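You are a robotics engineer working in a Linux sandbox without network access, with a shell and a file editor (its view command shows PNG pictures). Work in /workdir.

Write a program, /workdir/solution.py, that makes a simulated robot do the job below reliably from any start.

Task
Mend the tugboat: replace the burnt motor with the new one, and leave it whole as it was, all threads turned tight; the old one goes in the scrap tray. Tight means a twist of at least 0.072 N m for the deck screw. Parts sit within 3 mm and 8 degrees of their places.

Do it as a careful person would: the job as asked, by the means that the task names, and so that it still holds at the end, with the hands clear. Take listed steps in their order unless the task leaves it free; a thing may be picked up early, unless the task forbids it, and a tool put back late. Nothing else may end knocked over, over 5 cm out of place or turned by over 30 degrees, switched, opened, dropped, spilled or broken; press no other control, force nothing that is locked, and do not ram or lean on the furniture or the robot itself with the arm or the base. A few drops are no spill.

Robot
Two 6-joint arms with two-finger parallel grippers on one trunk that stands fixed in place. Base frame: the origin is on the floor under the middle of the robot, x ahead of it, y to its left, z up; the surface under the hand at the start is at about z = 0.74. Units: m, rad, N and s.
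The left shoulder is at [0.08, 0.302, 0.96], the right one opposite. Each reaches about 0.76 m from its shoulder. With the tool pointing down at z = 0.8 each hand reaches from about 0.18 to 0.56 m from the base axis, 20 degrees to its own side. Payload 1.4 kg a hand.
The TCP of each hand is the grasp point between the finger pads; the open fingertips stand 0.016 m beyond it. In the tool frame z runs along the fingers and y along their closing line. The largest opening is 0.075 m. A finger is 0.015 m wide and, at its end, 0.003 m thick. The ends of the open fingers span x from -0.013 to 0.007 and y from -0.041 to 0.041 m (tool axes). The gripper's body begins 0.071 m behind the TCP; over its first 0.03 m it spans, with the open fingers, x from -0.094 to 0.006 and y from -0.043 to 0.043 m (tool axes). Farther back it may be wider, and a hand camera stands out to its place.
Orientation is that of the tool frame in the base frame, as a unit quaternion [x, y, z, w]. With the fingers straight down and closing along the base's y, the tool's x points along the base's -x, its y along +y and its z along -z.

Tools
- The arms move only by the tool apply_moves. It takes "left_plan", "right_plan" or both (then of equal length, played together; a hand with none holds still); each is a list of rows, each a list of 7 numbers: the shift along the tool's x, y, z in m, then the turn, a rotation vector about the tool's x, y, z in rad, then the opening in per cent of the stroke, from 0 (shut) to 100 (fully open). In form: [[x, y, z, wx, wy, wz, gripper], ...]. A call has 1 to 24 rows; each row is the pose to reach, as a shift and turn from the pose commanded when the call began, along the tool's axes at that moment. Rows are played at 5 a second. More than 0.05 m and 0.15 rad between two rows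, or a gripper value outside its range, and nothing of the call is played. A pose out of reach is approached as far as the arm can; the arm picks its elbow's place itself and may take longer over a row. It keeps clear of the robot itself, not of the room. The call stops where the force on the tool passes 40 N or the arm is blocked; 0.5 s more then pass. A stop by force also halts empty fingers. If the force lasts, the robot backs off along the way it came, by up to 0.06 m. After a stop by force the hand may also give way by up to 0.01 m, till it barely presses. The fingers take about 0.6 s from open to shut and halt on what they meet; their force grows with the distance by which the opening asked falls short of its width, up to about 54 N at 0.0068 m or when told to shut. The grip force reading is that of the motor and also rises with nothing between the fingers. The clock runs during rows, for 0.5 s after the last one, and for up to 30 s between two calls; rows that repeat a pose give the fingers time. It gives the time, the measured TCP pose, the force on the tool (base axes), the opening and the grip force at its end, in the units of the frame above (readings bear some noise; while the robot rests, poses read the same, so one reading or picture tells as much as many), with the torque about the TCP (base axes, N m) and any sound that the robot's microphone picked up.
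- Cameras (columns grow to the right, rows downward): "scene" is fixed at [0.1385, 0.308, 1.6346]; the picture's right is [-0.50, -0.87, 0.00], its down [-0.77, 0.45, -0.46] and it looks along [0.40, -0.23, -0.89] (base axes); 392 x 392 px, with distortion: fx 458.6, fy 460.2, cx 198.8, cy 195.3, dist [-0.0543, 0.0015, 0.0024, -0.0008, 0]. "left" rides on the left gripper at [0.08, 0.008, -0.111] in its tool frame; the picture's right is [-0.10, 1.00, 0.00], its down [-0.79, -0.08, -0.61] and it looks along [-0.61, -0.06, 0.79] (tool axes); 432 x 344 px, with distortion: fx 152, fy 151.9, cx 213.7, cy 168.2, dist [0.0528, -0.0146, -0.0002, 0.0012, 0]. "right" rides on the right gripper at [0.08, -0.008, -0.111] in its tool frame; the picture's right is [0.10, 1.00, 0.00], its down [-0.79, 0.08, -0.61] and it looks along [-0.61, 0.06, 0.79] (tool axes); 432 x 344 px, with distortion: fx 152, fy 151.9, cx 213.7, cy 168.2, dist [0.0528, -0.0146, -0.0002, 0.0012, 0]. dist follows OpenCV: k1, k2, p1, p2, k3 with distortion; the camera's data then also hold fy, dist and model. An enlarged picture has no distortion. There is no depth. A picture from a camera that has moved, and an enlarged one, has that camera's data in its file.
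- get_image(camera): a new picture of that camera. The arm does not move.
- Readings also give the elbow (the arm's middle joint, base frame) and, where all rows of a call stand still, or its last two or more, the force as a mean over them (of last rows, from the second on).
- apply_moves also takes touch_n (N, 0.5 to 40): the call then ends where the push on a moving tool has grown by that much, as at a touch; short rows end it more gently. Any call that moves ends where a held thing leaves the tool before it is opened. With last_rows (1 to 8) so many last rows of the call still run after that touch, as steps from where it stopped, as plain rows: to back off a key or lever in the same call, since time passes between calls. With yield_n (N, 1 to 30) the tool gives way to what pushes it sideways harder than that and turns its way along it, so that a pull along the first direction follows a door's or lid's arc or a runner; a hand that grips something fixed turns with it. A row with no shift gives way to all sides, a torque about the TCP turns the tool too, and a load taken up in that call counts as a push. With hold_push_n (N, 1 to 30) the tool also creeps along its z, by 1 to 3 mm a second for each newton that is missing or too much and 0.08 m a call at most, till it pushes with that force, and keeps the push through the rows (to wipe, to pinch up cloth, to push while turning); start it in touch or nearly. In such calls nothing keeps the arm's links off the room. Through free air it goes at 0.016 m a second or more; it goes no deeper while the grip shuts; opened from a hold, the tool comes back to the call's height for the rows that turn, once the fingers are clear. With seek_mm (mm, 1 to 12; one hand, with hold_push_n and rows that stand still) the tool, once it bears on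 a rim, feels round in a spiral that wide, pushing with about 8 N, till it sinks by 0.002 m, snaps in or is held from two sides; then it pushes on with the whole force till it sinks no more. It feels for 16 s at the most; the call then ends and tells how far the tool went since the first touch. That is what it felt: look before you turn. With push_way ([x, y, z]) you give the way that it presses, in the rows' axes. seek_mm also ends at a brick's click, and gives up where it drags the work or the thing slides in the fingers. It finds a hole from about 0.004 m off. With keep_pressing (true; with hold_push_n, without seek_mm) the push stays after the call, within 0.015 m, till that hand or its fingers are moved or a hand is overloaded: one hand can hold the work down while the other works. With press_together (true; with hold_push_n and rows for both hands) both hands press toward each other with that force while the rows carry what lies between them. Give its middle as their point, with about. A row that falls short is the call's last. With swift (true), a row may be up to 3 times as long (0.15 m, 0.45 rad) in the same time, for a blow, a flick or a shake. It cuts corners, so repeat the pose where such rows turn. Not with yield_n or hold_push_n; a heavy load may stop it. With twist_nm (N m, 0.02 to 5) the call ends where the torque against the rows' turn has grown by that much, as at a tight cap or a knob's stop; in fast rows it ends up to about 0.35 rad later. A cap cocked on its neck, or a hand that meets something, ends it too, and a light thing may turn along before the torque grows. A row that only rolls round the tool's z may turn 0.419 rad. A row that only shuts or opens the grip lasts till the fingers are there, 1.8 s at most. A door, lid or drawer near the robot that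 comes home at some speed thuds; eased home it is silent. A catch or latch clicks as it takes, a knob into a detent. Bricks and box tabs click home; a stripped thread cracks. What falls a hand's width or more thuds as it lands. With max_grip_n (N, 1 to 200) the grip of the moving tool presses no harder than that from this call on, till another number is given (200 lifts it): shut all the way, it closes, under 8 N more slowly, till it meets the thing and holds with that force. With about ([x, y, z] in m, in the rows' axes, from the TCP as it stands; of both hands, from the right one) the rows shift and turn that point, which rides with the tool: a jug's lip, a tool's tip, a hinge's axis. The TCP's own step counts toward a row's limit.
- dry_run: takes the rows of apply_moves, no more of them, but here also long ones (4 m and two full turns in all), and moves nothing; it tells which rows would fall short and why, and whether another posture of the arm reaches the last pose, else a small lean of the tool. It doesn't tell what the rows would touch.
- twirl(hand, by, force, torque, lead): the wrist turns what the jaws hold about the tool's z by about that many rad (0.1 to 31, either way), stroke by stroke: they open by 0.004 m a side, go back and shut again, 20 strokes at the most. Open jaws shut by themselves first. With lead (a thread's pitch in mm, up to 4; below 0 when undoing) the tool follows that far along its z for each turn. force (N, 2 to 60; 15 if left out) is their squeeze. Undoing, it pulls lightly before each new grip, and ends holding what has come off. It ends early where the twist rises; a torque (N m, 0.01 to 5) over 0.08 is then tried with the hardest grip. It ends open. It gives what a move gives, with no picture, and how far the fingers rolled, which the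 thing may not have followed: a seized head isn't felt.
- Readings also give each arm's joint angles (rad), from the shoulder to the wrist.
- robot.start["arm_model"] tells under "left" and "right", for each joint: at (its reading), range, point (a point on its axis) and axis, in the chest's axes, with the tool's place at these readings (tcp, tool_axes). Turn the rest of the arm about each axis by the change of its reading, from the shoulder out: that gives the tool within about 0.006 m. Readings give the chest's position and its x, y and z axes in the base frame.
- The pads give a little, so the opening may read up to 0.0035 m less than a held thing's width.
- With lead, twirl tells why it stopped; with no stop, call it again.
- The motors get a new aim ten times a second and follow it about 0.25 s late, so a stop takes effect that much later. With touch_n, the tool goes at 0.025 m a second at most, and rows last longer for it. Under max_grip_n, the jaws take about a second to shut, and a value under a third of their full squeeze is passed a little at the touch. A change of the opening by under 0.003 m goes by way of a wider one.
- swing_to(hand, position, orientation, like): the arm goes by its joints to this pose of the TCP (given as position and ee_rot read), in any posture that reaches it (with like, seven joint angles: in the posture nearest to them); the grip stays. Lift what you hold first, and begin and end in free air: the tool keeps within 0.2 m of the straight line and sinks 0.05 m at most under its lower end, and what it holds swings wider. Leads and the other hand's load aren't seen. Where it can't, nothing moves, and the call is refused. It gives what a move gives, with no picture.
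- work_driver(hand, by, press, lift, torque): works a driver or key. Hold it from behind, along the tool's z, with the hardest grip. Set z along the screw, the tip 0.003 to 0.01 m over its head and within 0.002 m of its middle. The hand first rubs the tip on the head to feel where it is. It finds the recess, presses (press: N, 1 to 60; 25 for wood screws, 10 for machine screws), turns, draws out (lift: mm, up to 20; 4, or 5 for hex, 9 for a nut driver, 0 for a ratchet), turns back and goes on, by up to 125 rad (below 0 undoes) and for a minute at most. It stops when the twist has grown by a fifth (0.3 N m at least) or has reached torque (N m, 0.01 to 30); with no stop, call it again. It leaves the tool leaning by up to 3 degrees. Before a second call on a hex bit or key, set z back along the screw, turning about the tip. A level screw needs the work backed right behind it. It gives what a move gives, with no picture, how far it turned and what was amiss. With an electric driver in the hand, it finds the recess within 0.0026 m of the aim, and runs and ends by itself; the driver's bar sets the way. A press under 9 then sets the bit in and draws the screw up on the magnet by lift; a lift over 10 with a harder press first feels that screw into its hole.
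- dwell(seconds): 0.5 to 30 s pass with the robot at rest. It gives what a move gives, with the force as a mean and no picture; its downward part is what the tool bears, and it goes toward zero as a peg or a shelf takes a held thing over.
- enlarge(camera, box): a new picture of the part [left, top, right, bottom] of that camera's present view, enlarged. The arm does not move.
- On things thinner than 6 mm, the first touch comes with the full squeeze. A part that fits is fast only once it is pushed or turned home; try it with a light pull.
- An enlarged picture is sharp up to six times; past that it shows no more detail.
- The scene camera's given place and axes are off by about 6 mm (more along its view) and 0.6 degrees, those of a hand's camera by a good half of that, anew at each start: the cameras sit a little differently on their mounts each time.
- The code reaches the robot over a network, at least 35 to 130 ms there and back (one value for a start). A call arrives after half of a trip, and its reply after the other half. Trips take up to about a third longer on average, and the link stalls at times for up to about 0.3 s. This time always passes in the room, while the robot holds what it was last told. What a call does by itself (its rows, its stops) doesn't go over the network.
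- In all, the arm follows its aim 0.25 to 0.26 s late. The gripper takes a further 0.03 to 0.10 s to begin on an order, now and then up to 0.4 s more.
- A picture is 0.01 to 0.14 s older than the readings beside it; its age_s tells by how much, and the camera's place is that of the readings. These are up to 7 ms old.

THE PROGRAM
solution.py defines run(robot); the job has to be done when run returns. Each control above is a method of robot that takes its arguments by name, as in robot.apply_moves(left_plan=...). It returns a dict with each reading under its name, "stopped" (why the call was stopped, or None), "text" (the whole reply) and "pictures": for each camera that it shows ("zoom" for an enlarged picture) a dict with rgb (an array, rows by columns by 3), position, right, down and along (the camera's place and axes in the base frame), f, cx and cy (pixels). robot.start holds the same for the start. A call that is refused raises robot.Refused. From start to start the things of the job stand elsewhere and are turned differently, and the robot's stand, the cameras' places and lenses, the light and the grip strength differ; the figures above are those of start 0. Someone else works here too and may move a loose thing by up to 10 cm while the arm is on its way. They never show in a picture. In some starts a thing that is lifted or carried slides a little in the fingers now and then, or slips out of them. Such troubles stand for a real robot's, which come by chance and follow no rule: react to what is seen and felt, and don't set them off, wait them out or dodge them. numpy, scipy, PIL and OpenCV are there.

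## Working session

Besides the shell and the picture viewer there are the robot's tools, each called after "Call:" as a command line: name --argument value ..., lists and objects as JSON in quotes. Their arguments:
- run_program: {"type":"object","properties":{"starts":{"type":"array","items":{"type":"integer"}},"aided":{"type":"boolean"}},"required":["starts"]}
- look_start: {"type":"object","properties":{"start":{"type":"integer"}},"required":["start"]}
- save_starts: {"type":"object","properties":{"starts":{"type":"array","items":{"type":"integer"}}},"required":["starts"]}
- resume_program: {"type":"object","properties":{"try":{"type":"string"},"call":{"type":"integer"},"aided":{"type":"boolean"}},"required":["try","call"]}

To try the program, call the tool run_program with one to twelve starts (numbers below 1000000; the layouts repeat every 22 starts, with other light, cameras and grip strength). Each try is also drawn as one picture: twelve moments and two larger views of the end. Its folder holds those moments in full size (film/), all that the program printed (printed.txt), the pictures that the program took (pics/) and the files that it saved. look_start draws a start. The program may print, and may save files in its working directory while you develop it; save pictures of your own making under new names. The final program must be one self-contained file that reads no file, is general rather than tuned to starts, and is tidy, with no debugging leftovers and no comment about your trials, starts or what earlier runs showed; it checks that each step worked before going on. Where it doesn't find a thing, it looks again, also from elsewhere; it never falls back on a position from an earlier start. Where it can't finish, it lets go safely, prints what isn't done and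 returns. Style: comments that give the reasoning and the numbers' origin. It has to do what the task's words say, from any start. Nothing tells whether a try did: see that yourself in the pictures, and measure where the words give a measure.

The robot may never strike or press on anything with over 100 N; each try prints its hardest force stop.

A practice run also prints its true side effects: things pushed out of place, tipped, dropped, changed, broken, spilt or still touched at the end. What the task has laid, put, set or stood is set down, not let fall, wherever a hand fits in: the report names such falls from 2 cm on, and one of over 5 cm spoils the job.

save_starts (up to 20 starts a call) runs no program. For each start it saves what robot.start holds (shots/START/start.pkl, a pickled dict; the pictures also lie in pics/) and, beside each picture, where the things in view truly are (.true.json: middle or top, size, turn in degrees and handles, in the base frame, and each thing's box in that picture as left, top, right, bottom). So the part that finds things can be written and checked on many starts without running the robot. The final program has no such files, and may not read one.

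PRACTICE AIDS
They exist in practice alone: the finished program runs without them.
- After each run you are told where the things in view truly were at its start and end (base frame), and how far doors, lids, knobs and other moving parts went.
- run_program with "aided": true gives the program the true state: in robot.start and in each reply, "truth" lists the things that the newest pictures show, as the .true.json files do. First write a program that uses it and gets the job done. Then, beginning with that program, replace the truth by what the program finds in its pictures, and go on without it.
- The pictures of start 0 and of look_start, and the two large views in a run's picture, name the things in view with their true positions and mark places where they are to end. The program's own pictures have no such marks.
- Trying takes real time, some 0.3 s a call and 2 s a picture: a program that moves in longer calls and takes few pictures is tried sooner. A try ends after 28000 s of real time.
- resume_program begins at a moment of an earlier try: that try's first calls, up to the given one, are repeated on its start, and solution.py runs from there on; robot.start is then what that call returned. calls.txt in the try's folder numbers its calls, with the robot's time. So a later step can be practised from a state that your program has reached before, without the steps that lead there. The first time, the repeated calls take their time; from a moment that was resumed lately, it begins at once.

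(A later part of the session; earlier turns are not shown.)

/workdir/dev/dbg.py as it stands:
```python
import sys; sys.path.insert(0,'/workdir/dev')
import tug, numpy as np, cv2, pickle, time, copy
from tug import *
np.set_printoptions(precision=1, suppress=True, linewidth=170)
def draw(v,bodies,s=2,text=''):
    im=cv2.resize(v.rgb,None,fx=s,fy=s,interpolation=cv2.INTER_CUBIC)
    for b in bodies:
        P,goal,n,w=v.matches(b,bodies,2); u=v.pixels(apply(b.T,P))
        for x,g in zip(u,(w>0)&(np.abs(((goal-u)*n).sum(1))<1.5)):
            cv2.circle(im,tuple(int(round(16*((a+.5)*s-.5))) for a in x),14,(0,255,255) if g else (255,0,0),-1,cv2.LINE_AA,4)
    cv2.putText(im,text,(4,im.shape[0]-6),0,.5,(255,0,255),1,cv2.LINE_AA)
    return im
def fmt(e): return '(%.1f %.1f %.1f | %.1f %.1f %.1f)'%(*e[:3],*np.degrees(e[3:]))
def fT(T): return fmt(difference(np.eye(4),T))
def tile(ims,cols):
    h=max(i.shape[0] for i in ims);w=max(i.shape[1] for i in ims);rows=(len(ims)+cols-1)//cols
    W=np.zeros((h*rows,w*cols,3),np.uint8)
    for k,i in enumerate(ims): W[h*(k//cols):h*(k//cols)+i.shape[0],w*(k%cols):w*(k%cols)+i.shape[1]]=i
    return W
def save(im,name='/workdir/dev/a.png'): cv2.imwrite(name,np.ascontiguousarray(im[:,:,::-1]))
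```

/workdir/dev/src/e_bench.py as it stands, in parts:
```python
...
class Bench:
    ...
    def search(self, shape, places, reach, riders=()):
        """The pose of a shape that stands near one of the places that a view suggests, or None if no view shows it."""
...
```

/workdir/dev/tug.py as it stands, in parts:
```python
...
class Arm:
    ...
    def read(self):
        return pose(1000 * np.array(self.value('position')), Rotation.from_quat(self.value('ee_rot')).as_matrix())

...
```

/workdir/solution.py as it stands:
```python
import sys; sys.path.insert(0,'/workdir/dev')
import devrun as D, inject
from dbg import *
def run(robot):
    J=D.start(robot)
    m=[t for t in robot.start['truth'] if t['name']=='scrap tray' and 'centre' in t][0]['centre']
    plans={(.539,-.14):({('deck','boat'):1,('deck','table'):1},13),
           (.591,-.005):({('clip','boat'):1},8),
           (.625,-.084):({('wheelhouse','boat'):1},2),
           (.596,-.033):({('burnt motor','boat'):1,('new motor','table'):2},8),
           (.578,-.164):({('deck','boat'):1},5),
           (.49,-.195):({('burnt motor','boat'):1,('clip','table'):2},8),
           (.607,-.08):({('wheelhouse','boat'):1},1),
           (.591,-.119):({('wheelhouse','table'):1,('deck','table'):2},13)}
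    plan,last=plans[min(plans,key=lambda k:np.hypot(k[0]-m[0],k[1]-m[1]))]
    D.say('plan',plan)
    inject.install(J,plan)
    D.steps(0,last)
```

Call:
run_program --starts '[58,59,60,61,62,63,64,65]' --aided true

```text
start 58: the program ran to its end; ended at 1372 s after 819 calls; force stops 0; side effects: none; picture: runs/065_start58/film.png
truly, at the start (base frame, m): tugboat hull middle [0.465, 0.126, 0.775], turned -90.0 degrees; new motor middle [0.593, 0.099, 0.748], turned 140.0 degrees; boat deck middle [0.465, 0.126, 0.805], turned -90.0 degrees; wheelhouse middle [0.465, 0.104, 0.808], turned -90.0 degrees; scrap tray top [0.539, -0.14, 0.744], turned -81.0 degrees; cross screwdriver middle [0.365, -0.185, 0.755], turned -53.0 degrees; scrap tray middle [0.539, -0.14, 0.752], turned -81.0 degrees; screw tray middle [0.575, 0.33, 0.746], turned -90.0 degrees
truly, at the end (base frame, m): tugboat hull middle [0.465, 0.125, 0.775], turned -90.0 degrees; new motor middle [0.464, 0.158, 0.772], turned 90.0 degrees; boat deck middle [0.465, 0.125, 0.805], turned -88.0 degrees; deck screw middle [0.473, 0.195, 0.789], turned -56.0 degrees; wheelhouse middle [0.465, 0.103, 0.808], turned -88.0 degrees; burnt motor middle [0.543, -0.14, 0.752], turned -41.0 degrees; scrap tray top [0.539, -0.14, 0.744], turned -81.0 degrees; cross screwdriver middle [0.365, -0.185, 0.755], turned -53.0 degrees; screw tray middle [0.575, 0.33, 0.746], turned -90.0 degrees; scrap tray middle [0.539, -0.14, 0.752], turned -81.0 degrees
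plan {('deck', 'boat'): 1, ('deck', 'table'): 1}
  #236 DROP ('deck', 'boat') tip [  3.1  21.9 105.9]
  #238 step 4 Failed('the deck has slipped out of the fingers')
  #563 DROP ('deck', 'table') tip [-78.1 217.8  56.9]
  #565 step 9 Failed('the deck has slipped out of the fingers')
SNAP 13 at call 819 pics 168 clock 1372.1

start 59: the program ran to its end; ended at 706 s after 440 calls; force stops 0; side effects: none; picture: runs/065_start59/film.png
truly, at the start (base frame, m): tugboat hull middle [0.465, 0.176, 0.775], turned -90.0 degrees; new motor middle [0.338, 0.023, 0.748], turned -75.0 degrees; boat deck middle [0.465, 0.176, 0.805], turned -90.0 degrees; wheelhouse middle [0.465, 0.154, 0.808], turned -90.0 degrees; scrap tray top [0.591, -0.005, 0.744], turned -107.0 degrees; cross screwdriver middle [0.435, -0.078, 0.755], turned -60.0 degrees; scrap tray middle [0.591, -0.005, 0.752], turned -107.0 degrees; screw tray middle [0.575, 0.38, 0.746], turned -90.0 degrees
truly, at the end (base frame, m): tugboat hull middle [0.465, 0.175, 0.775], turned -90.0 degrees; new motor middle [0.465, 0.208, 0.772], turned 90.0 degrees; boat deck middle [0.563, 0.21, 0.761], turned -91.0 degrees; blue cell middle [0.481, 0.157, 0.769], turned -90.0 degrees; motor clip middle [0.465, 0.205, 0.773], turned -90.0 degrees; deck screw middle [0.571, 0.281, 0.746], turned 44.0 degrees; deck screw middle [0.557, 0.174, 0.745], turned 40.0 degrees; wheelhouse middle [0.37, 0.212, 0.756], turned -91.0 degrees; burnt motor middle [0.59, -0.005, 0.752], turned -30.0 degrees; scrap tray top [0.591, -0.005, 0.744], turned -107.0 degrees; screw tray middle [0.575, 0.38, 0.746], turned -90.0 degrees; scrap tray middle [0.591, -0.005, 0.752], turned -107.0 degrees;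 cross screwdriver middle [0.435, -0.078, 0.755], turned -60.0 degrees; tugboat leaflet middle [0.781, 0.19, 0.873], turned -88.0 degrees
plan {('clip', 'boat'): 1}
  #271 DROP ('clip', 'boat') tip [ 2.4 29.8 71.6]
  #273 step 5 Failed('the clip has slipped out of the fingers')

start 60: the program ran to its end; ended at 70 s after 56 calls; force stops 0; side effects: none; picture: runs/065_start60/film.png
truly, at the start (base frame, m): tugboat hull middle [0.465, 0.176, 0.775], turned -90.0 degrees; new motor middle [0.434, -0.011, 0.748], turned 18.0 degrees; boat deck middle [0.465, 0.176, 0.805], turned -90.0 degrees; wheelhouse middle [0.465, 0.154, 0.808], turned -90.0 degrees; scrap tray top [0.625, -0.084, 0.744], turned 24.0 degrees; cross screwdriver middle [0.31, -0.082, 0.755], turned -85.0 degrees; screw tray middle [0.575, 0.38, 0.746], turned -90.0 degrees; scrap tray middle [0.625, -0.084, 0.752], turned 24.0 degrees; tugboat leaflet middle [0.757, 0.243, 0.873], turned -87.0 degrees
truly, at the end (base frame, m): tugboat hull middle [0.466, 0.177, 0.775], turned -89.0 degrees; new motor middle [0.434, -0.011, 0.748], turned 18.0 degrees; boat deck middle [0.466, 0.177, 0.805], turned -89.0 degrees; wheelhouse middle [0.479, 0.153, 0.813], turned -95.0 degrees; scrap tray top [0.625, -0.084, 0.744], turned 24.0 degrees; screw tray middle [0.575, 0.38, 0.746], turned -90.0 degrees; cross screwdriver middle [0.31, -0.082, 0.755], turned -85.0 degrees; tugboat leaflet middle [0.757, 0.243, 0.873], turned -87.0 degrees; scrap tray middle [0.625, -0.084, 0.752], turned 24.0 degrees
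plan {('wheelhouse', 'boat'): 1}
  #46 DROP ('wheelhouse', 'boat') tip [  4.  -32.3 107.1]
  #48 step 1 Failed('the wheelhouse has slipped out of the fingers')
  #56 step 1 Blocked('the left arm does not reach')
  #56 step 1 Blocked('the left arm does not reach')
  #56 step 1 Blocked('the left arm does not reach')
FAIL Failed('gave up at take the wheelhouse off')
SNAP fail at call 56 pics 19 clock 69.4

start 61: the program ran to its end; ended at 611 s after 370 calls; force stops 0; side effects: none; picture: runs/065_start61/film.png
truly, at the start (base frame, m): tugboat hull middle [0.515, 0.126, 0.775], turned -90.0 degrees; new motor middle [0.642, 0.23, 0.748], turned -7.0 degrees; boat deck middle [0.515, 0.126, 0.805], turned -90.0 degrees; wheelhouse middle [0.515, 0.104, 0.808], turned -90.0 degrees; scrap tray top [0.578, -0.164, 0.744], turned -60.0 degrees; cross screwdriver middle [0.443, -0.229, 0.755], turned -103.0 degrees; scrap tray middle [0.578, -0.164, 0.752], turned -60.0 degrees; screw tray middle [0.625, 0.33, 0.746], turned -90.0 degrees
truly, at the end (base frame, m): tugboat hull middle [0.411, 0.181, 0.767], turned -123.0 degrees; new motor middle [0.642, 0.23, 0.748], turned -7.0 degrees; boat deck middle [0.357, -0.125, 0.761], turned -90.0 degrees; blue cell middle [0.414, 0.157, 0.761], turned -123.0 degrees; motor clip middle [0.427, 0.206, 0.765], turned -123.0 degrees; wheelhouse middle [0.443, 0.088, 0.756], turned -53.0 degrees; burnt motor middle [0.428, 0.209, 0.764], turned 57.0 degrees; scrap tray top [0.578, -0.164, 0.744], turned -60.0 degrees; screw tray middle [0.625, 0.33, 0.746], turned -90.0 degrees; scrap tray middle [0.578, -0.164, 0.752], turned -60.0 degrees; cross screwdriver middle [0.443, -0.229, 0.755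], turned -103.0 degrees; tugboat leaflet middle [0.871, 0.088, 0.873], turned -88.0 degrees
plan {('deck', 'boat'): 1}
  #232 DROP ('deck', 'boat') tip [  0.3  21.4 105.9]
  #234 step 4 Failed('the deck has slipped out of the fingers')
  #313 step 5 Failed('the right hand does not make out the boat')
  #332 step 5 Failed('the right hand does not make out the boat')
  #351 step 5 Failed('the right hand does not make out the boat')
  #370 step 5 Failed('the right hand does not make out the boat')
FAIL Failed('gave up at take the clip off')
SNAP fail at call 370 pics 88 clock 611.3

start 62: the program ran to its end; ended at 125 s after 95 calls; force stops 0; side effects: none; picture: runs/065_start62/film.png
truly, at the start (base frame, m): tugboat hull middle [0.515, 0.176, 0.775], turned -90.0 degrees; new motor middle [0.661, 0.073, 0.748], turned 143.0 degrees; boat deck middle [0.515, 0.176, 0.805], turned -90.0 degrees; wheelhouse middle [0.515, 0.154, 0.808], turned -90.0 degrees; scrap tray top [0.607, -0.08, 0.744], turned -55.0 degrees; cross screwdriver middle [0.392, 0.003, 0.755], turned -72.0 degrees; screw tray middle [0.625, 0.38, 0.746], turned -90.0 degrees; scrap tray middle [0.607, -0.08, 0.752], turned -55.0 degrees
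truly, at the end (base frame, m): tugboat hull middle [0.515, 0.176, 0.775], turned -89.0 degrees; new motor middle [0.661, 0.073, 0.748], turned 143.0 degrees; boat deck middle [0.515, 0.176, 0.805], turned -89.0 degrees; deck screw middle [0.523, 0.246, 0.789], turned -89.0 degrees; deck screw middle [0.51, 0.14, 0.789], turned -89.0 degrees; wheelhouse middle [0.421, 0.212, 0.756], turned -90.0 degrees; scrap tray top [0.607, -0.08, 0.744], turned -55.0 degrees; cross screwdriver middle [0.392, 0.003, 0.755], turned -72.0 degrees; screw tray middle [0.625, 0.38, 0.746], turned -90.0 degrees; scrap tray middle [0.607, -0.08, 0.752], turned -55.0 degrees; tugboat leaflet middle [0.807, 0.251, 0.873], turned -92.0 degrees
plan {('wheelhouse', 'boat'): 1}
  #45 DROP ('wheelhouse', 'boat') tip [  2.3 -34.3 108.1]
  #47 step 1 Failed('the wheelhouse has slipped out of the fingers')

start 63: the program ran to its end; ended at 822 s after 520 calls; force stops 0; side effects: tug deck is still touched; picture: runs/065_start63/film.png
truly, at the start (base frame, m): tugboat hull middle [0.465, 0.176, 0.775], turned -90.0 degrees; new motor middle [0.633, 0.1, 0.748], turned 91.0 degrees; boat deck middle [0.465, 0.176, 0.805], turned -90.0 degrees; wheelhouse middle [0.465, 0.154, 0.808], turned -90.0 degrees; scrap tray top [0.591, -0.119, 0.744], turned -88.0 degrees; cross screwdriver middle [0.421, -0.117, 0.755], turned -80.0 degrees; screw tray middle [0.575, 0.38, 0.746], turned -90.0 degrees; scrap tray middle [0.591, -0.119, 0.752], turned -88.0 degrees
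truly, at the end (base frame, m): tugboat hull middle [0.464, 0.176, 0.791], turned -90.0 degrees; boat deck middle [0.464, 0.176, 0.824], turned -90.0 degrees; motor clip middle [0.464, 0.206, 0.788], turned -90.0 degrees; deck screw middle [0.473, 0.246, 0.809], turned 52.0 degrees; deck screw middle [0.457, 0.14, 0.809], turned 60.0 degrees; wheelhouse middle [0.371, 0.211, 0.756], turned -90.0 degrees; burnt motor middle [0.595, -0.122, 0.752], turned -38.0 degrees; scrap tray top [0.591, -0.119, 0.744], turned -88.0 degrees; screw tray middle [0.575, 0.38, 0.746], turned -90.0 degrees; tugboat leaflet middle [0.781, 0.189, 0.873], turned -94.0 degrees; cross screwdriver middle [0.421, -0.117, 0.755], turned -80.0 degrees; scrap tray middle [0.591, -0.119, 0.752], turned -88.0 degrees
plan {('wheelhouse', 'table'): 1, ('deck', 'table'): 2}
  #451 DROP ('deck', 'table') tip [ -2.   20.7 111.8]
  #453 step 9 Failed('the deck has slipped out of the fingers')
  #486 step 9 Failed('the left hand does not make out the boat')
  #503 step 9 Failed('the left hand does not make out the boat')
  #520 step 9 Failed('the left hand does not make out the boat')
FAIL Failed('gave up at put the deck on')
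SNAP fail at call 520 pics 129 clock 822.3

start 64: the program ran to its end; ended at 860 s after 538 calls; force stops 0; side effects: none; picture: runs/065_start64/film.png
truly, at the start (base frame, m): tugboat hull middle [0.465, 0.076, 0.775], turned -90.0 degrees; new motor middle [0.617, 0.036, 0.748], turned -162.0 degrees; boat deck middle [0.465, 0.076, 0.805], turned -90.0 degrees; wheelhouse middle [0.465, 0.054, 0.808], turned -90.0 degrees; scrap tray top [0.49, -0.195, 0.744], turned -124.0 degrees; cross screwdriver middle [0.322, -0.192, 0.755], turned -94.0 degrees; scrap tray middle [0.49, -0.195, 0.752], turned -124.0 degrees; screw tray middle [0.575, 0.28, 0.746], turned -90.0 degrees
truly, at the end (base frame, m): tugboat hull middle [0.465, 0.075, 0.775], turned -89.0 degrees; new motor middle [0.465, 0.108, 0.772], turned 89.0 degrees; boat deck middle [0.386, 0.271, 0.761], turned -91.0 degrees; blue cell middle [0.481, 0.057, 0.769], turned -89.0 degrees; motor clip middle [0.464, 0.105, 0.773], turned -90.0 degrees; wheelhouse middle [0.37, 0.112, 0.756], turned -90.0 degrees; burnt motor middle [0.484, -0.188, 0.752], turned -50.0 degrees; scrap tray top [0.49, -0.195, 0.744], turned -124.0 degrees; screw tray middle [0.575, 0.28, 0.746], turned -90.0 degrees; cross screwdriver middle [0.322, -0.192, 0.755], turned -94.0 degrees; scrap tray middle [0.49, -0.195, 0.752], turned -124.0 degrees; tugboat leaflet middle [0.791, 0.126, 0.873], turned -83.0 degrees
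plan {('burnt motor', 'boat'): 1, ('clip', 'table'): 2}
  #298 DROP ('burnt motor', 'boat') tip [-1.5 31.1 67.1]
  #300 step 6 Failed('the burnt motor has slipped out of the fingers')
  #487 DROP ('clip', 'table') tip [ 2.2 28.2 79.4]
  #489 step 8 Failed('the clip has slipped out of the fingers')

start 65: the program ran to its end; ended at 754 s after 561 calls; force stops 0; side effects: none; picture: runs/065_start65/film.png
truly, at the start (base frame, m): tugboat hull middle [0.515, 0.176, 0.775], turned -90.0 degrees; new motor middle [0.43, 0.206, 0.748], turned 59.0 degrees; boat deck middle [0.515, 0.176, 0.805], turned -90.0 degrees; wheelhouse middle [0.515, 0.154, 0.808], turned -90.0 degrees; scrap tray top [0.596, -0.033, 0.744], turned -116.0 degrees; cross screwdriver middle [0.438, -0.137, 0.755], turned -62.0 degrees; scrap tray middle [0.596, -0.033, 0.752], turned -116.0 degrees; screw tray middle [0.625, 0.38, 0.746], turned -90.0 degrees
truly, at the end (base frame, m): tugboat hull middle [0.514, 0.175, 0.775], turned -91.0 degrees; new motor middle [0.43, 0.206, 0.748], turned 59.0 degrees; boat deck middle [0.611, 0.227, 0.761], turned -91.0 degrees; blue cell middle [0.53, 0.157, 0.769], turned -91.0 degrees; motor clip middle [0.421, 0.131, 0.749], turned -89.0 degrees; wheelhouse middle [0.421, 0.292, 0.756], turned -90.0 degrees; burnt motor middle [0.508, 0.239, 0.766], turned 78.0 degrees; scrap tray top [0.596, -0.033, 0.744], turned -116.0 degrees; screw tray middle [0.625, 0.38, 0.746], turned -90.0 degrees; tugboat leaflet middle [0.809, 0.216, 0.873], turned -91.0 degrees; cross screwdriver middle [0.438, -0.137, 0.755], turned -62.0 degrees; scrap tray middle [0.596, -0.033, 0.752], turned -116.0 degrees; small parts carton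 middle [0.895, 0.67, 0.805], turned -86.0 degrees
plan {('burnt motor', 'boat'): 1, ('new motor', 'table'): 2}
  #299 DROP ('burnt motor', 'boat') tip [-0.6 31.8 65.6]
  #301 step 6 Failed('the burnt motor has slipped out of the fingers')
  #421 step 6 Failed('neither hand can take the burnt motor where it lies')
  #530 step 6 Failed('neither hand can take the burnt motor where it lies')
  #561 step 6 Failed('neither hand can take the burnt motor where it lies')
FAIL Failed('gave up at put the burnt motor in the scrap tray')
SNAP fail at call 561 pics 259 clock 742.0
```

```bash
cd /workdir/runs; cp ../dev/final_v2.py ../solution.py; for s in 61 63 58; do echo == $s; awk '/DROP/{f=1} f' 065_start$s/log.txt | grep -v 'File\|^    [a-z~^ ]*[a-z~^(]*$\|Traceback\|lambda\|  return' | cut -c1-190 | sed -n 4,44p; done
```

```text
== 61
    try: return f(s,*a,**k)
    arm.follow(between(arm.aim, goal(14), 3) + [goal(height) for height in (19, 25, 31, 38, 38)], free=False)
    raise Failed(f'the {self.load[0]} has slipped out of the fingers')
tug.Failed: the deck has slipped out of the fingers
  #234 step 4 Failed('the deck has slipped out of the fingers')
SNAP err234 at call 234 pics 43 clock 437.7
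While trying to take the deck off: the deck has slipped out of the fingers
#234 recover
   #235 jaws left tip [  1.2  20.8 108.1] off (-0.0 0.2 0.1 | 0.0 0.0 0.0) F [ 5.6 -2.2 -1.9] M [-0.03, -0.05, 0.07] gap 36.0 ff 0.0
#235 .release_boat
#235 .travel left (-5.3 20.4 131.6 | -2.1 159.9 0.4) 54
      v35 132/140 74/280 cam (-0.4 0.8 -0.8 | 0.1 0.1 -0.1) body (3.5 -3.0 0.2 | 0.0 -0.1 1.4)
      v36 131/140 58/280 cam (-0.4 0.7 -0.7 | 0.1 0.1 -0.1) body (2.1 -3.2 0.1 | 0.0 -0.1 2.3)
      v37 187/188 cam (-0.0 -0.0 -0.0 | 0.0 0.0 -0.0) body (0.7 -1.4 45.1 | -0.0 0.6 1.4)
      v38 187/188 cam (0.0 -0.0 0.0 | -0.0 -0.0 0.0) body (0.5 -1.4 45.3 | 0.0 0.7 1.4)
      v39 187/188 cam (0.0 -0.0 0.0 | -0.0 -0.0 0.0) body (0.3 -1.3 45.6 | 0.1 0.9 1.5)
      v40 69/189 cam (0.0 0.0 0.0 | 0.0 -0.0 0.0) body (-2.5 -2.9 52.1 | -2.4 9.8 -0.9)
      v41 187/188 cam (-0.0 -0.0 -0.0 | 0.0 0.0 -0.0) body (0.7 -1.4 45.1 | -0.0 0.6 1.4)
      v42 187/188 cam (-0.0 0.0 0.0 | -0.0 -0.0 -0.0) body (0.4 -1.3 45.4 | 0.1 0.8 1.5)
      v43 173/188 cam (-0.0 0.0 0.0 | -0.0 0.0 -0.0) body (-0.5 -0.8 46.6 | 0.5 1.3 1.8)
      v44 107/189 cam (-0.0 -0.0 0.0 | -0.0 -0.0 -0.0) body (-8.4 2.3 56.5 | 3.8 5.7 5.3)
#239 take_off deck
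#239 .travel left (-4.7 20.5 132.7 | -1.9 160.6 0.3) 36
      v45 127/138 187/188 cam (-0.7 -0.5 -0.1 | 0.0 0.1 -0.2) body (-0.1 -0.9 0.0 | 0.0 -0.1 1.4)
      v46 125/135 187/188 cam (0.1 -0.0 0.3 | -0.0 -0.0 0.0) body (-0.1 -0.8 -0.0 | 0.0 -0.1 1.4)
   #245 move left tip [-1.4 22.2 96.8] off (-0.9 1.0 -0.2 | 0.1 0.2 -0.1) F [-0.4  0.3  3. ] M [0.02, 0.07, -0.04] gap 36.0 ff 0.0
   #246 move left tip [-1.2 19.8 92.5] off (-0.7 -1.4 0.5 | 0.0 0.2 -0.4) F [-1.1  0.3  2.7] M [0.0, 0.1, -0.08] gap 36.0 ff 0.0
      v47 122/134 187/188 cam (0.1 0.6 -0.1 | 0.0 0.0 0.0) body (-0.1 -1.0 -0.1 | 0.0 -0.1 1.4)
   #249 move left tip [-0.7 21.7 96.9] off (-0.2 0.7 -0.0 | -0.0 0.2 -0.2) F [ 0.8 -0.7  2.5] M [0.02, 0.09, -0.03] gap 36.0 ff 0.0
   #250 move left tip [-0.3 20.7 93.2] off (0.1 -0.3 1.3 | -0.0 0.2 -0.3) F [-0.4  0.5  2.9] M [-0.01, 0.05, 0.02] gap 36.0 ff 0.1
   #251 move left tip [-0.2 21.8 67.9] off (0.2 0.8 -0.1 | -0.0 0.1 -0.2) F [ 0.6 -0.6  3.5] M [0.04, 0.09, -0.02] gap 36.0 ff 0.0
   #252 jaws left tip [-0.2 21.5 67.8] off (0.3 0.5 -0.2 | 0.1 0.1 -0.3) F [ 0.6 -0.7  3.8] M [0.06, 0.15, -0.01] gap 19.2 ff 26.7
#253 .release_boat
#253 .check_load left
      v48 167/171 cam (0.0 0.0 -0.0 | 0.0 0.0 0.0) body (7.5 -22.1 37.5 | -0.5 -160.4 -0.1)
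   #254 NOTE load deck 0.98 (-0.4 -0.0 0.7 | -0.0 -0.3 -0.0) left tip [ -0.7  22.6 105.1] off (-0.2 1.5 -0.8 | 0.2 0.5 -0.2) F [ 0.9 -0.5 -4.7] M [0.03, -0.04, 0.02] gap 19.2 ff 26.9
   load (-5.4 22.1 37.9 | 0.5 160.4 0.1)
   T@253 boat deck [  1.   0. 101.] yaw -89.0 tilt 1 [ 79. 123.]
   T@253 tugboat hull [ 0.  1. 68.] yaw -89.0 tilt 1 [39. 96.]
   T@253 deck screw [ -5. -35.  85.] yaw 38.0 tilt 1 [80. 91.]
   T@253 deck screw [ 8. 71. 86.] yaw 42.0 tilt 1 [80. 91.]
== 63
    try: return f(s,*a,**k)
    self.travel(arm, goal(self.HOVER - 5))
    try: return f(s,*a,**k)
    self.swing(arm, goal, opening)
    if not arm.follow(rows[1:] + [goal] * 2) and miss(arm.true, goal)[0] > 30:
    raise Failed(f'the {self.load[0]} has slipped out of the fingers')
tug.Failed: the deck has slipped out of the fingers
  #453 step 9 Failed('the deck has slipped out of the fingers')
SNAP err453 at call 453 pics 108 clock 741.8
While trying to put the deck on: the deck has slipped out of the fingers
#453 recover
   #454 jaws left tip [ -2.1  21.1 111.2] off (0.0 0.1 0.0 | 0.0 0.0 0.0) F [ 0.3  0.1 -0.6] M [0.02, 0.0, -0.02] gap 36.1 ff 0.0
#454 .release_boat
#454 .travel left (-6.2 20.9 131.7 | 0.2 160.1 0.0) 54
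      v108 132/139 82/307 cam (-0.1 0.6 -0.4 | 0.0 0.1 0.1) body (1.3 -2.2 0.1 | 0.0 0.1 0.9)
      v109 132/139 87/307 cam (-0.1 0.6 -0.4 | 0.0 0.1 0.0) body (1.9 -2.1 0.2 | 0.0 0.1 0.9)
      v110 188/189 cam (0.0 -0.0 -0.0 | -0.0 -0.0 -0.0) body (-1.1 -0.9 44.1 | -0.0 0.7 0.5)
      v111 189/189 cam (0.0 -0.0 0.0 | -0.0 -0.0 -0.0) body (-1.3 -0.9 44.4 | -0.0 0.8 0.6)
      v112 189/189 cam (0.0 -0.0 0.0 | -0.0 -0.0 -0.0) body (-1.5 -0.9 44.7 | -0.0 1.0 0.6)
      v113 68/189 cam (0.0 0.0 0.0 | 0.0 -0.0 0.0) body (-4.6 -2.5 51.9 | -3.1 10.1 -2.4)
      v114 188/189 cam (0.0 -0.0 -0.0 | -0.0 -0.0 -0.0) body (-1.1 -0.9 44.1 | -0.0 0.7 0.5)
      v115 189/189 cam (-0.0 0.0 0.0 | -0.0 0.0 -0.0) body (-1.5 -0.9 44.6 | 0.0 1.0 0.6)
      v116 170/189 cam (-0.0 0.0 0.0 | -0.0 0.0 -0.0) body (-3.0 -0.1 46.4 | 0.7 1.8 1.2)
      v117 106/188 cam (-0.0 -0.0 0.0 | -0.0 -0.0 -0.0) body (-10.7 2.8 55.7 | 3.8 5.9 4.4)
#458 take_off deck
#458 .travel left (-6.1 21.1 131.8 | -0.7 160.7 0.1) 36
      v118 133/139 189/189 cam (-0.2 0.7 -0.0 | 0.1 0.0 0.1) body (-1.0 -0.7 0.1 | 0.0 0.0 -0.1)
      v119 120/132 189/189 cam (-0.1 -0.2 0.1 | -0.1 0.0 -0.0) body (-1.0 -0.8 0.1 | 0.1 0.0 -0.1)
   #464 move left tip [-1.3 20.  96.5] off (-0.2 -1.4 0.4 | -0.1 0.1 0.1) F [0.3 0.4 3.3] M [0.04, 0.06, -0.03] gap 36.1 ff 0.1
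   #465 move left tip [-1.8 20.7 89.5] off (-0.7 -0.7 -1.6 | -0.2 0.0 0.1) F [ 1.8 -0.3  1.6] M [-0.01, 0.06, 0.02] gap 36.1 ff 0.0
   #466 move left tip [-1.2 21.  69. ] off (-0.2 -0.3 1.9 | -0.3 -0.1 0.2) F [-1.2 -0.4  3.7] M [0.0, 0.09, 0.01] gap 36.1 ff 0.1
   #467 jaws left tip [-0.9 21.  67.5] off (0.1 -0.4 0.4 | -0.2 0.0 0.2) F [-7.2  2.3  1.5] M [-0.05, -0.03, -0.04] gap 19.4 ff 30.5
#468 .release_boat
#468 .check_load left
      v120 158/173 cam (0.0 0.0 -0.0 | -0.0 0.0 0.0) body (7.3 -22.1 37.8 | 0.2 -160.2 0.3)
   #469 NOTE load deck 0.91 (-0.9 -0.2 0.4 | -0.1 -0.2 -0.1) left tip [ -2.2  22.  105.7] off (-1.1 0.5 0.5 | -0.1 0.1 0.3) F [ 1.3 -0.6 -5.8] M [-0.03, -0.04, -0.02] gap 19.4 ff 30.2
   load (-6.0 22.3 38.0 | -0.2 160.2 -0.3)
   T@468 tugboat hull [-2.  0. 69.] yaw -90.0 tilt 0 [41. 97.]
   T@468 boat deck [ -1.   0. 103.] yaw -89.0 tilt 0 [ 81. 124.]
   T@468 deck screw [ -8. -36.  87.] yaw 61.0 tilt 0 [82. 93.]
   T@468 deck screw [ 7. 70. 87.] yaw 53.0 tilt 0 [82. 93.]
== 58
    try: return f(s,*a,**k)
    arm.follow(between(arm.aim, goal(14), 3) + [goal(height) for height in (19, 25, 31, 38, 38)], free=False)
    raise Failed(f'the {self.load[0]} has slipped out of the fingers')
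tug.Failed: the deck has slipped out of the fingers
  #238 step 4 Failed('the deck has slipped out of the fingers')
SNAP err238 at call 238 pics 43 clock 454.6
While trying to take the deck off: the deck has slipped out of the fingers
#238 recover
   #239 jaws left tip [  1.4  22.9 106.1] off (0.1 0.4 0.1 | -0.1 -0.0 -0.1) F [ 4.6 -2.2 -0.8] M [0.06, -0.01, 0.0] gap 36.0 ff 0.1
#239 .release_boat
#239 .travel left (-6.0 20.6 131.6 | -0.1 159.9 -0.0) 54
      v35 131/147 77/280 cam (0.6 -0.1 0.1 | -0.1 -0.1 0.1) body (0.6 -1.3 0.1 | -0.0 -0.0 -1.0)
      v36 131/147 77/280 cam (0.6 -0.1 0.1 | -0.1 -0.1 0.1) body (0.6 -1.3 0.1 | -0.0 -0.0 -1.0)
      v37 83/195 cam (0.0 -0.0 -0.0 | -0.0 0.0 -0.0) body (-0.7 -0.8 44.2 | 2.7 -6.7 0.5)
      v38 44/190 cam (0.0 -0.0 0.0 | -0.0 -0.0 0.0) body (-2.2 -0.7 47.2 | -1.5 -0.3 -4.6)
      v39 53/188 cam (-0.0 -0.0 -0.0 | -0.0 0.0 -0.0) body (0.2 -0.8 52.5 | -5.4 2.9 -2.9)
      v40 186/189 cam (-0.0 -0.0 0.0 | 0.0 0.0 -0.0) body (2.5 -1.3 57.9 | -7.8 7.5 0.1)
      v41 98/190 cam (0.0 0.0 -0.0 | 0.0 0.0 0.0) body (13.9 0.0 44.2 | -4.5 2.9 3.0)
      v42 126/189 cam (0.0 0.0 -0.0 | 0.0 0.0 0.0) body (9.3 -0.4 49.8 | -5.8 4.4 1.9)
      v43 175/189 cam (0.0 0.0 -0.0 | 0.0 -0.0 0.0) body (3.6 -1.1 56.6 | -7.7 6.8 0.1)
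      v44 186/189 cam (-0.0 0.0 -0.0 | 0.0 0.0 0.0) body (2.6 -1.2 57.7 | -7.8 7.4 0.0)
#243 take_off deck
#243 .travel left (1.9 25.7 142.5 | -2.1 167.1 -11.2) 36
      v45 127/136 182/189 cam (0.8 1.3 0.2 | 0.1 -0.1 0.3) body (-0.6 -1.6 0.1 | -0.0 -0.1 0.0)
      v46 127/135 186/188 cam (-0.3 -0.7 0.2 | -0.0 0.0 -0.1) body (-0.6 -1.5 0.1 | -0.0 -0.1 0.2)
   #249 move left tip [  4.4  23.6 107.3] off (-0.7 0.0 0.8 | -0.1 0.4 -0.1) F [-1.8  1.   1.2] M [0.1, 0.07, -0.06] gap 36.0 ff 0.1
   #250 move left tip [  5.4  24.  101.2] off (0.4 0.4 -0.2 | -0.0 0.4 -0.0) F [-1.4 -0.4  2.3] M [0.07, 0.05, -0.04] gap 36.0 ff 0.0
   #251 move left tip [ 3.4 22.5 77.8] off (-1.6 -1.0 0.4 | -0.1 0.7 0.0) F [-5.5  2.5  2.4] M [0.02, 0.06, -0.06] gap 36.0 ff 0.0
   #252 jaws left tip [ 4.2 21.9 78. ] off (-0.9 -1.7 0.6 | -0.1 0.4 0.0) F [-6.9  3.8  0.3] M [-0.02, -0.02, -0.06] gap 19.4 ff 28.9
#253 .release_boat
#253 .check_load left
      v47 160/169 cam (0.0 0.0 -0.0 | -0.0 0.0 0.0) body (6.0 -22.2 37.6 | 0.2 -160.7 0.1)
   #254 NOTE load deck 0.95 (-0.7 -0.3 -0.1 | 0.1 -0.3 0.0) left tip [  5.  22. 115.] off (-0.2 -1.5 -0.5 | -0.2 0.3 0.1) F [ 0.8 -0.6 -4.7] M [0.01, -0.05, -0.03] gap 19.4 ff 28.8
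   load (-6.8 22.3 37.4 | -0.2 160.7 -0.1)
   T@253 boat deck [  7.  -1. 115.] yaw -90.0 tilt 10 [ 79. 152.]
   T@253 tugboat hull [ 0. -1. 35.] yaw -91.0 tilt 0 [ 8. 63.]
   T@253 deck screw [  1. -39. 106.] yaw 52.0 tilt 10 [100. 112.]
   T@253 deck screw [14. 68. 89.] yaw 38.0 tilt 10 [82. 95.]
      v48 135/144 137/175 cam (-0.0 -0.6 -0.3 | -0.0 -0.0 0.0) body (0.2 -1.1 0.1 | -0.0 -0.0 -0.9)
#255 park left
#255 .travel left (-84.8 218.3 73.4 | -0.2 160.7 -0.1)
```

```bash
cd /workdir/runs; python3 - <<'E'
import re,glob
R=[]
for f in sorted(glob.glob('/workdir/runs/0[456]*/log.txt')):
    L=open(f).read().split('\n')
    for i,l in enumerate(L):
        if re.search(r'take_off deck',l):
            seen=False
            for x in L[i+1:i+70]:
                if 'check_load' in x: seen=True
                if re.search(r'#\d+ park|Traceback',x): break
                m=re.search(r'v\d+ (\d+)/(\d+) (\d+)/(\d+)',x)
                if seen and m: R.append((round(int(m[3])/max(1,int(m[4])),2),m[0],f[14:25]))
print(len(R)); 
for r in sorted(R)[:14]: print(r)
E
```

```text
57
(0.0, 'v130 116/123 0/140', '065_start63')
(0.0, 'v131 116/123 0/140', '065_start63')
(0.01, 'v126 114/122 1/135', '065_start63')
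(0.01, 'v127 114/122 1/135', '065_start63')
(0.04, 'v123 119/136 9/217', '065_start63')
(0.04, 'v124 119/136 9/217', '065_start63')
(0.07, 'v128 119/126 11/159', '065_start63')
(0.07, 'v129 119/126 11/159', '065_start63')
(0.2, 'v121 113/129 38/187', '065_start63')
(0.2, 'v122 113/129 38/187', '065_start63')
(0.25, 'v49 112/122 38/151', '065_start61')
(0.25, 'v50 112/122 38/151', '065_start61')
(0.72, 'v36 127/137 129/180', '049_start26')
(0.73, 'v35 126/139 146/200', '053_start35')
```

```bash
cd /workdir; cmp solution.py dev/final_v2.py && echo same; wc -l solution.py dev/src/*; ls runs | tail -5
```

```text
same
  1788 solution.py
   121 dev/src/a_geometry.py
   181 dev/src/b_shapes.py
   210 dev/src/c_vision.py
   309 dev/src/d_arm.py
   286 dev/src/e_bench.py
   413 dev/src/f_parts.py
   274 dev/src/g_job.py
    12 dev/src/h_run.py
  3594 total
065_start61
065_start62
065_start63
065_start64
065_start65
```

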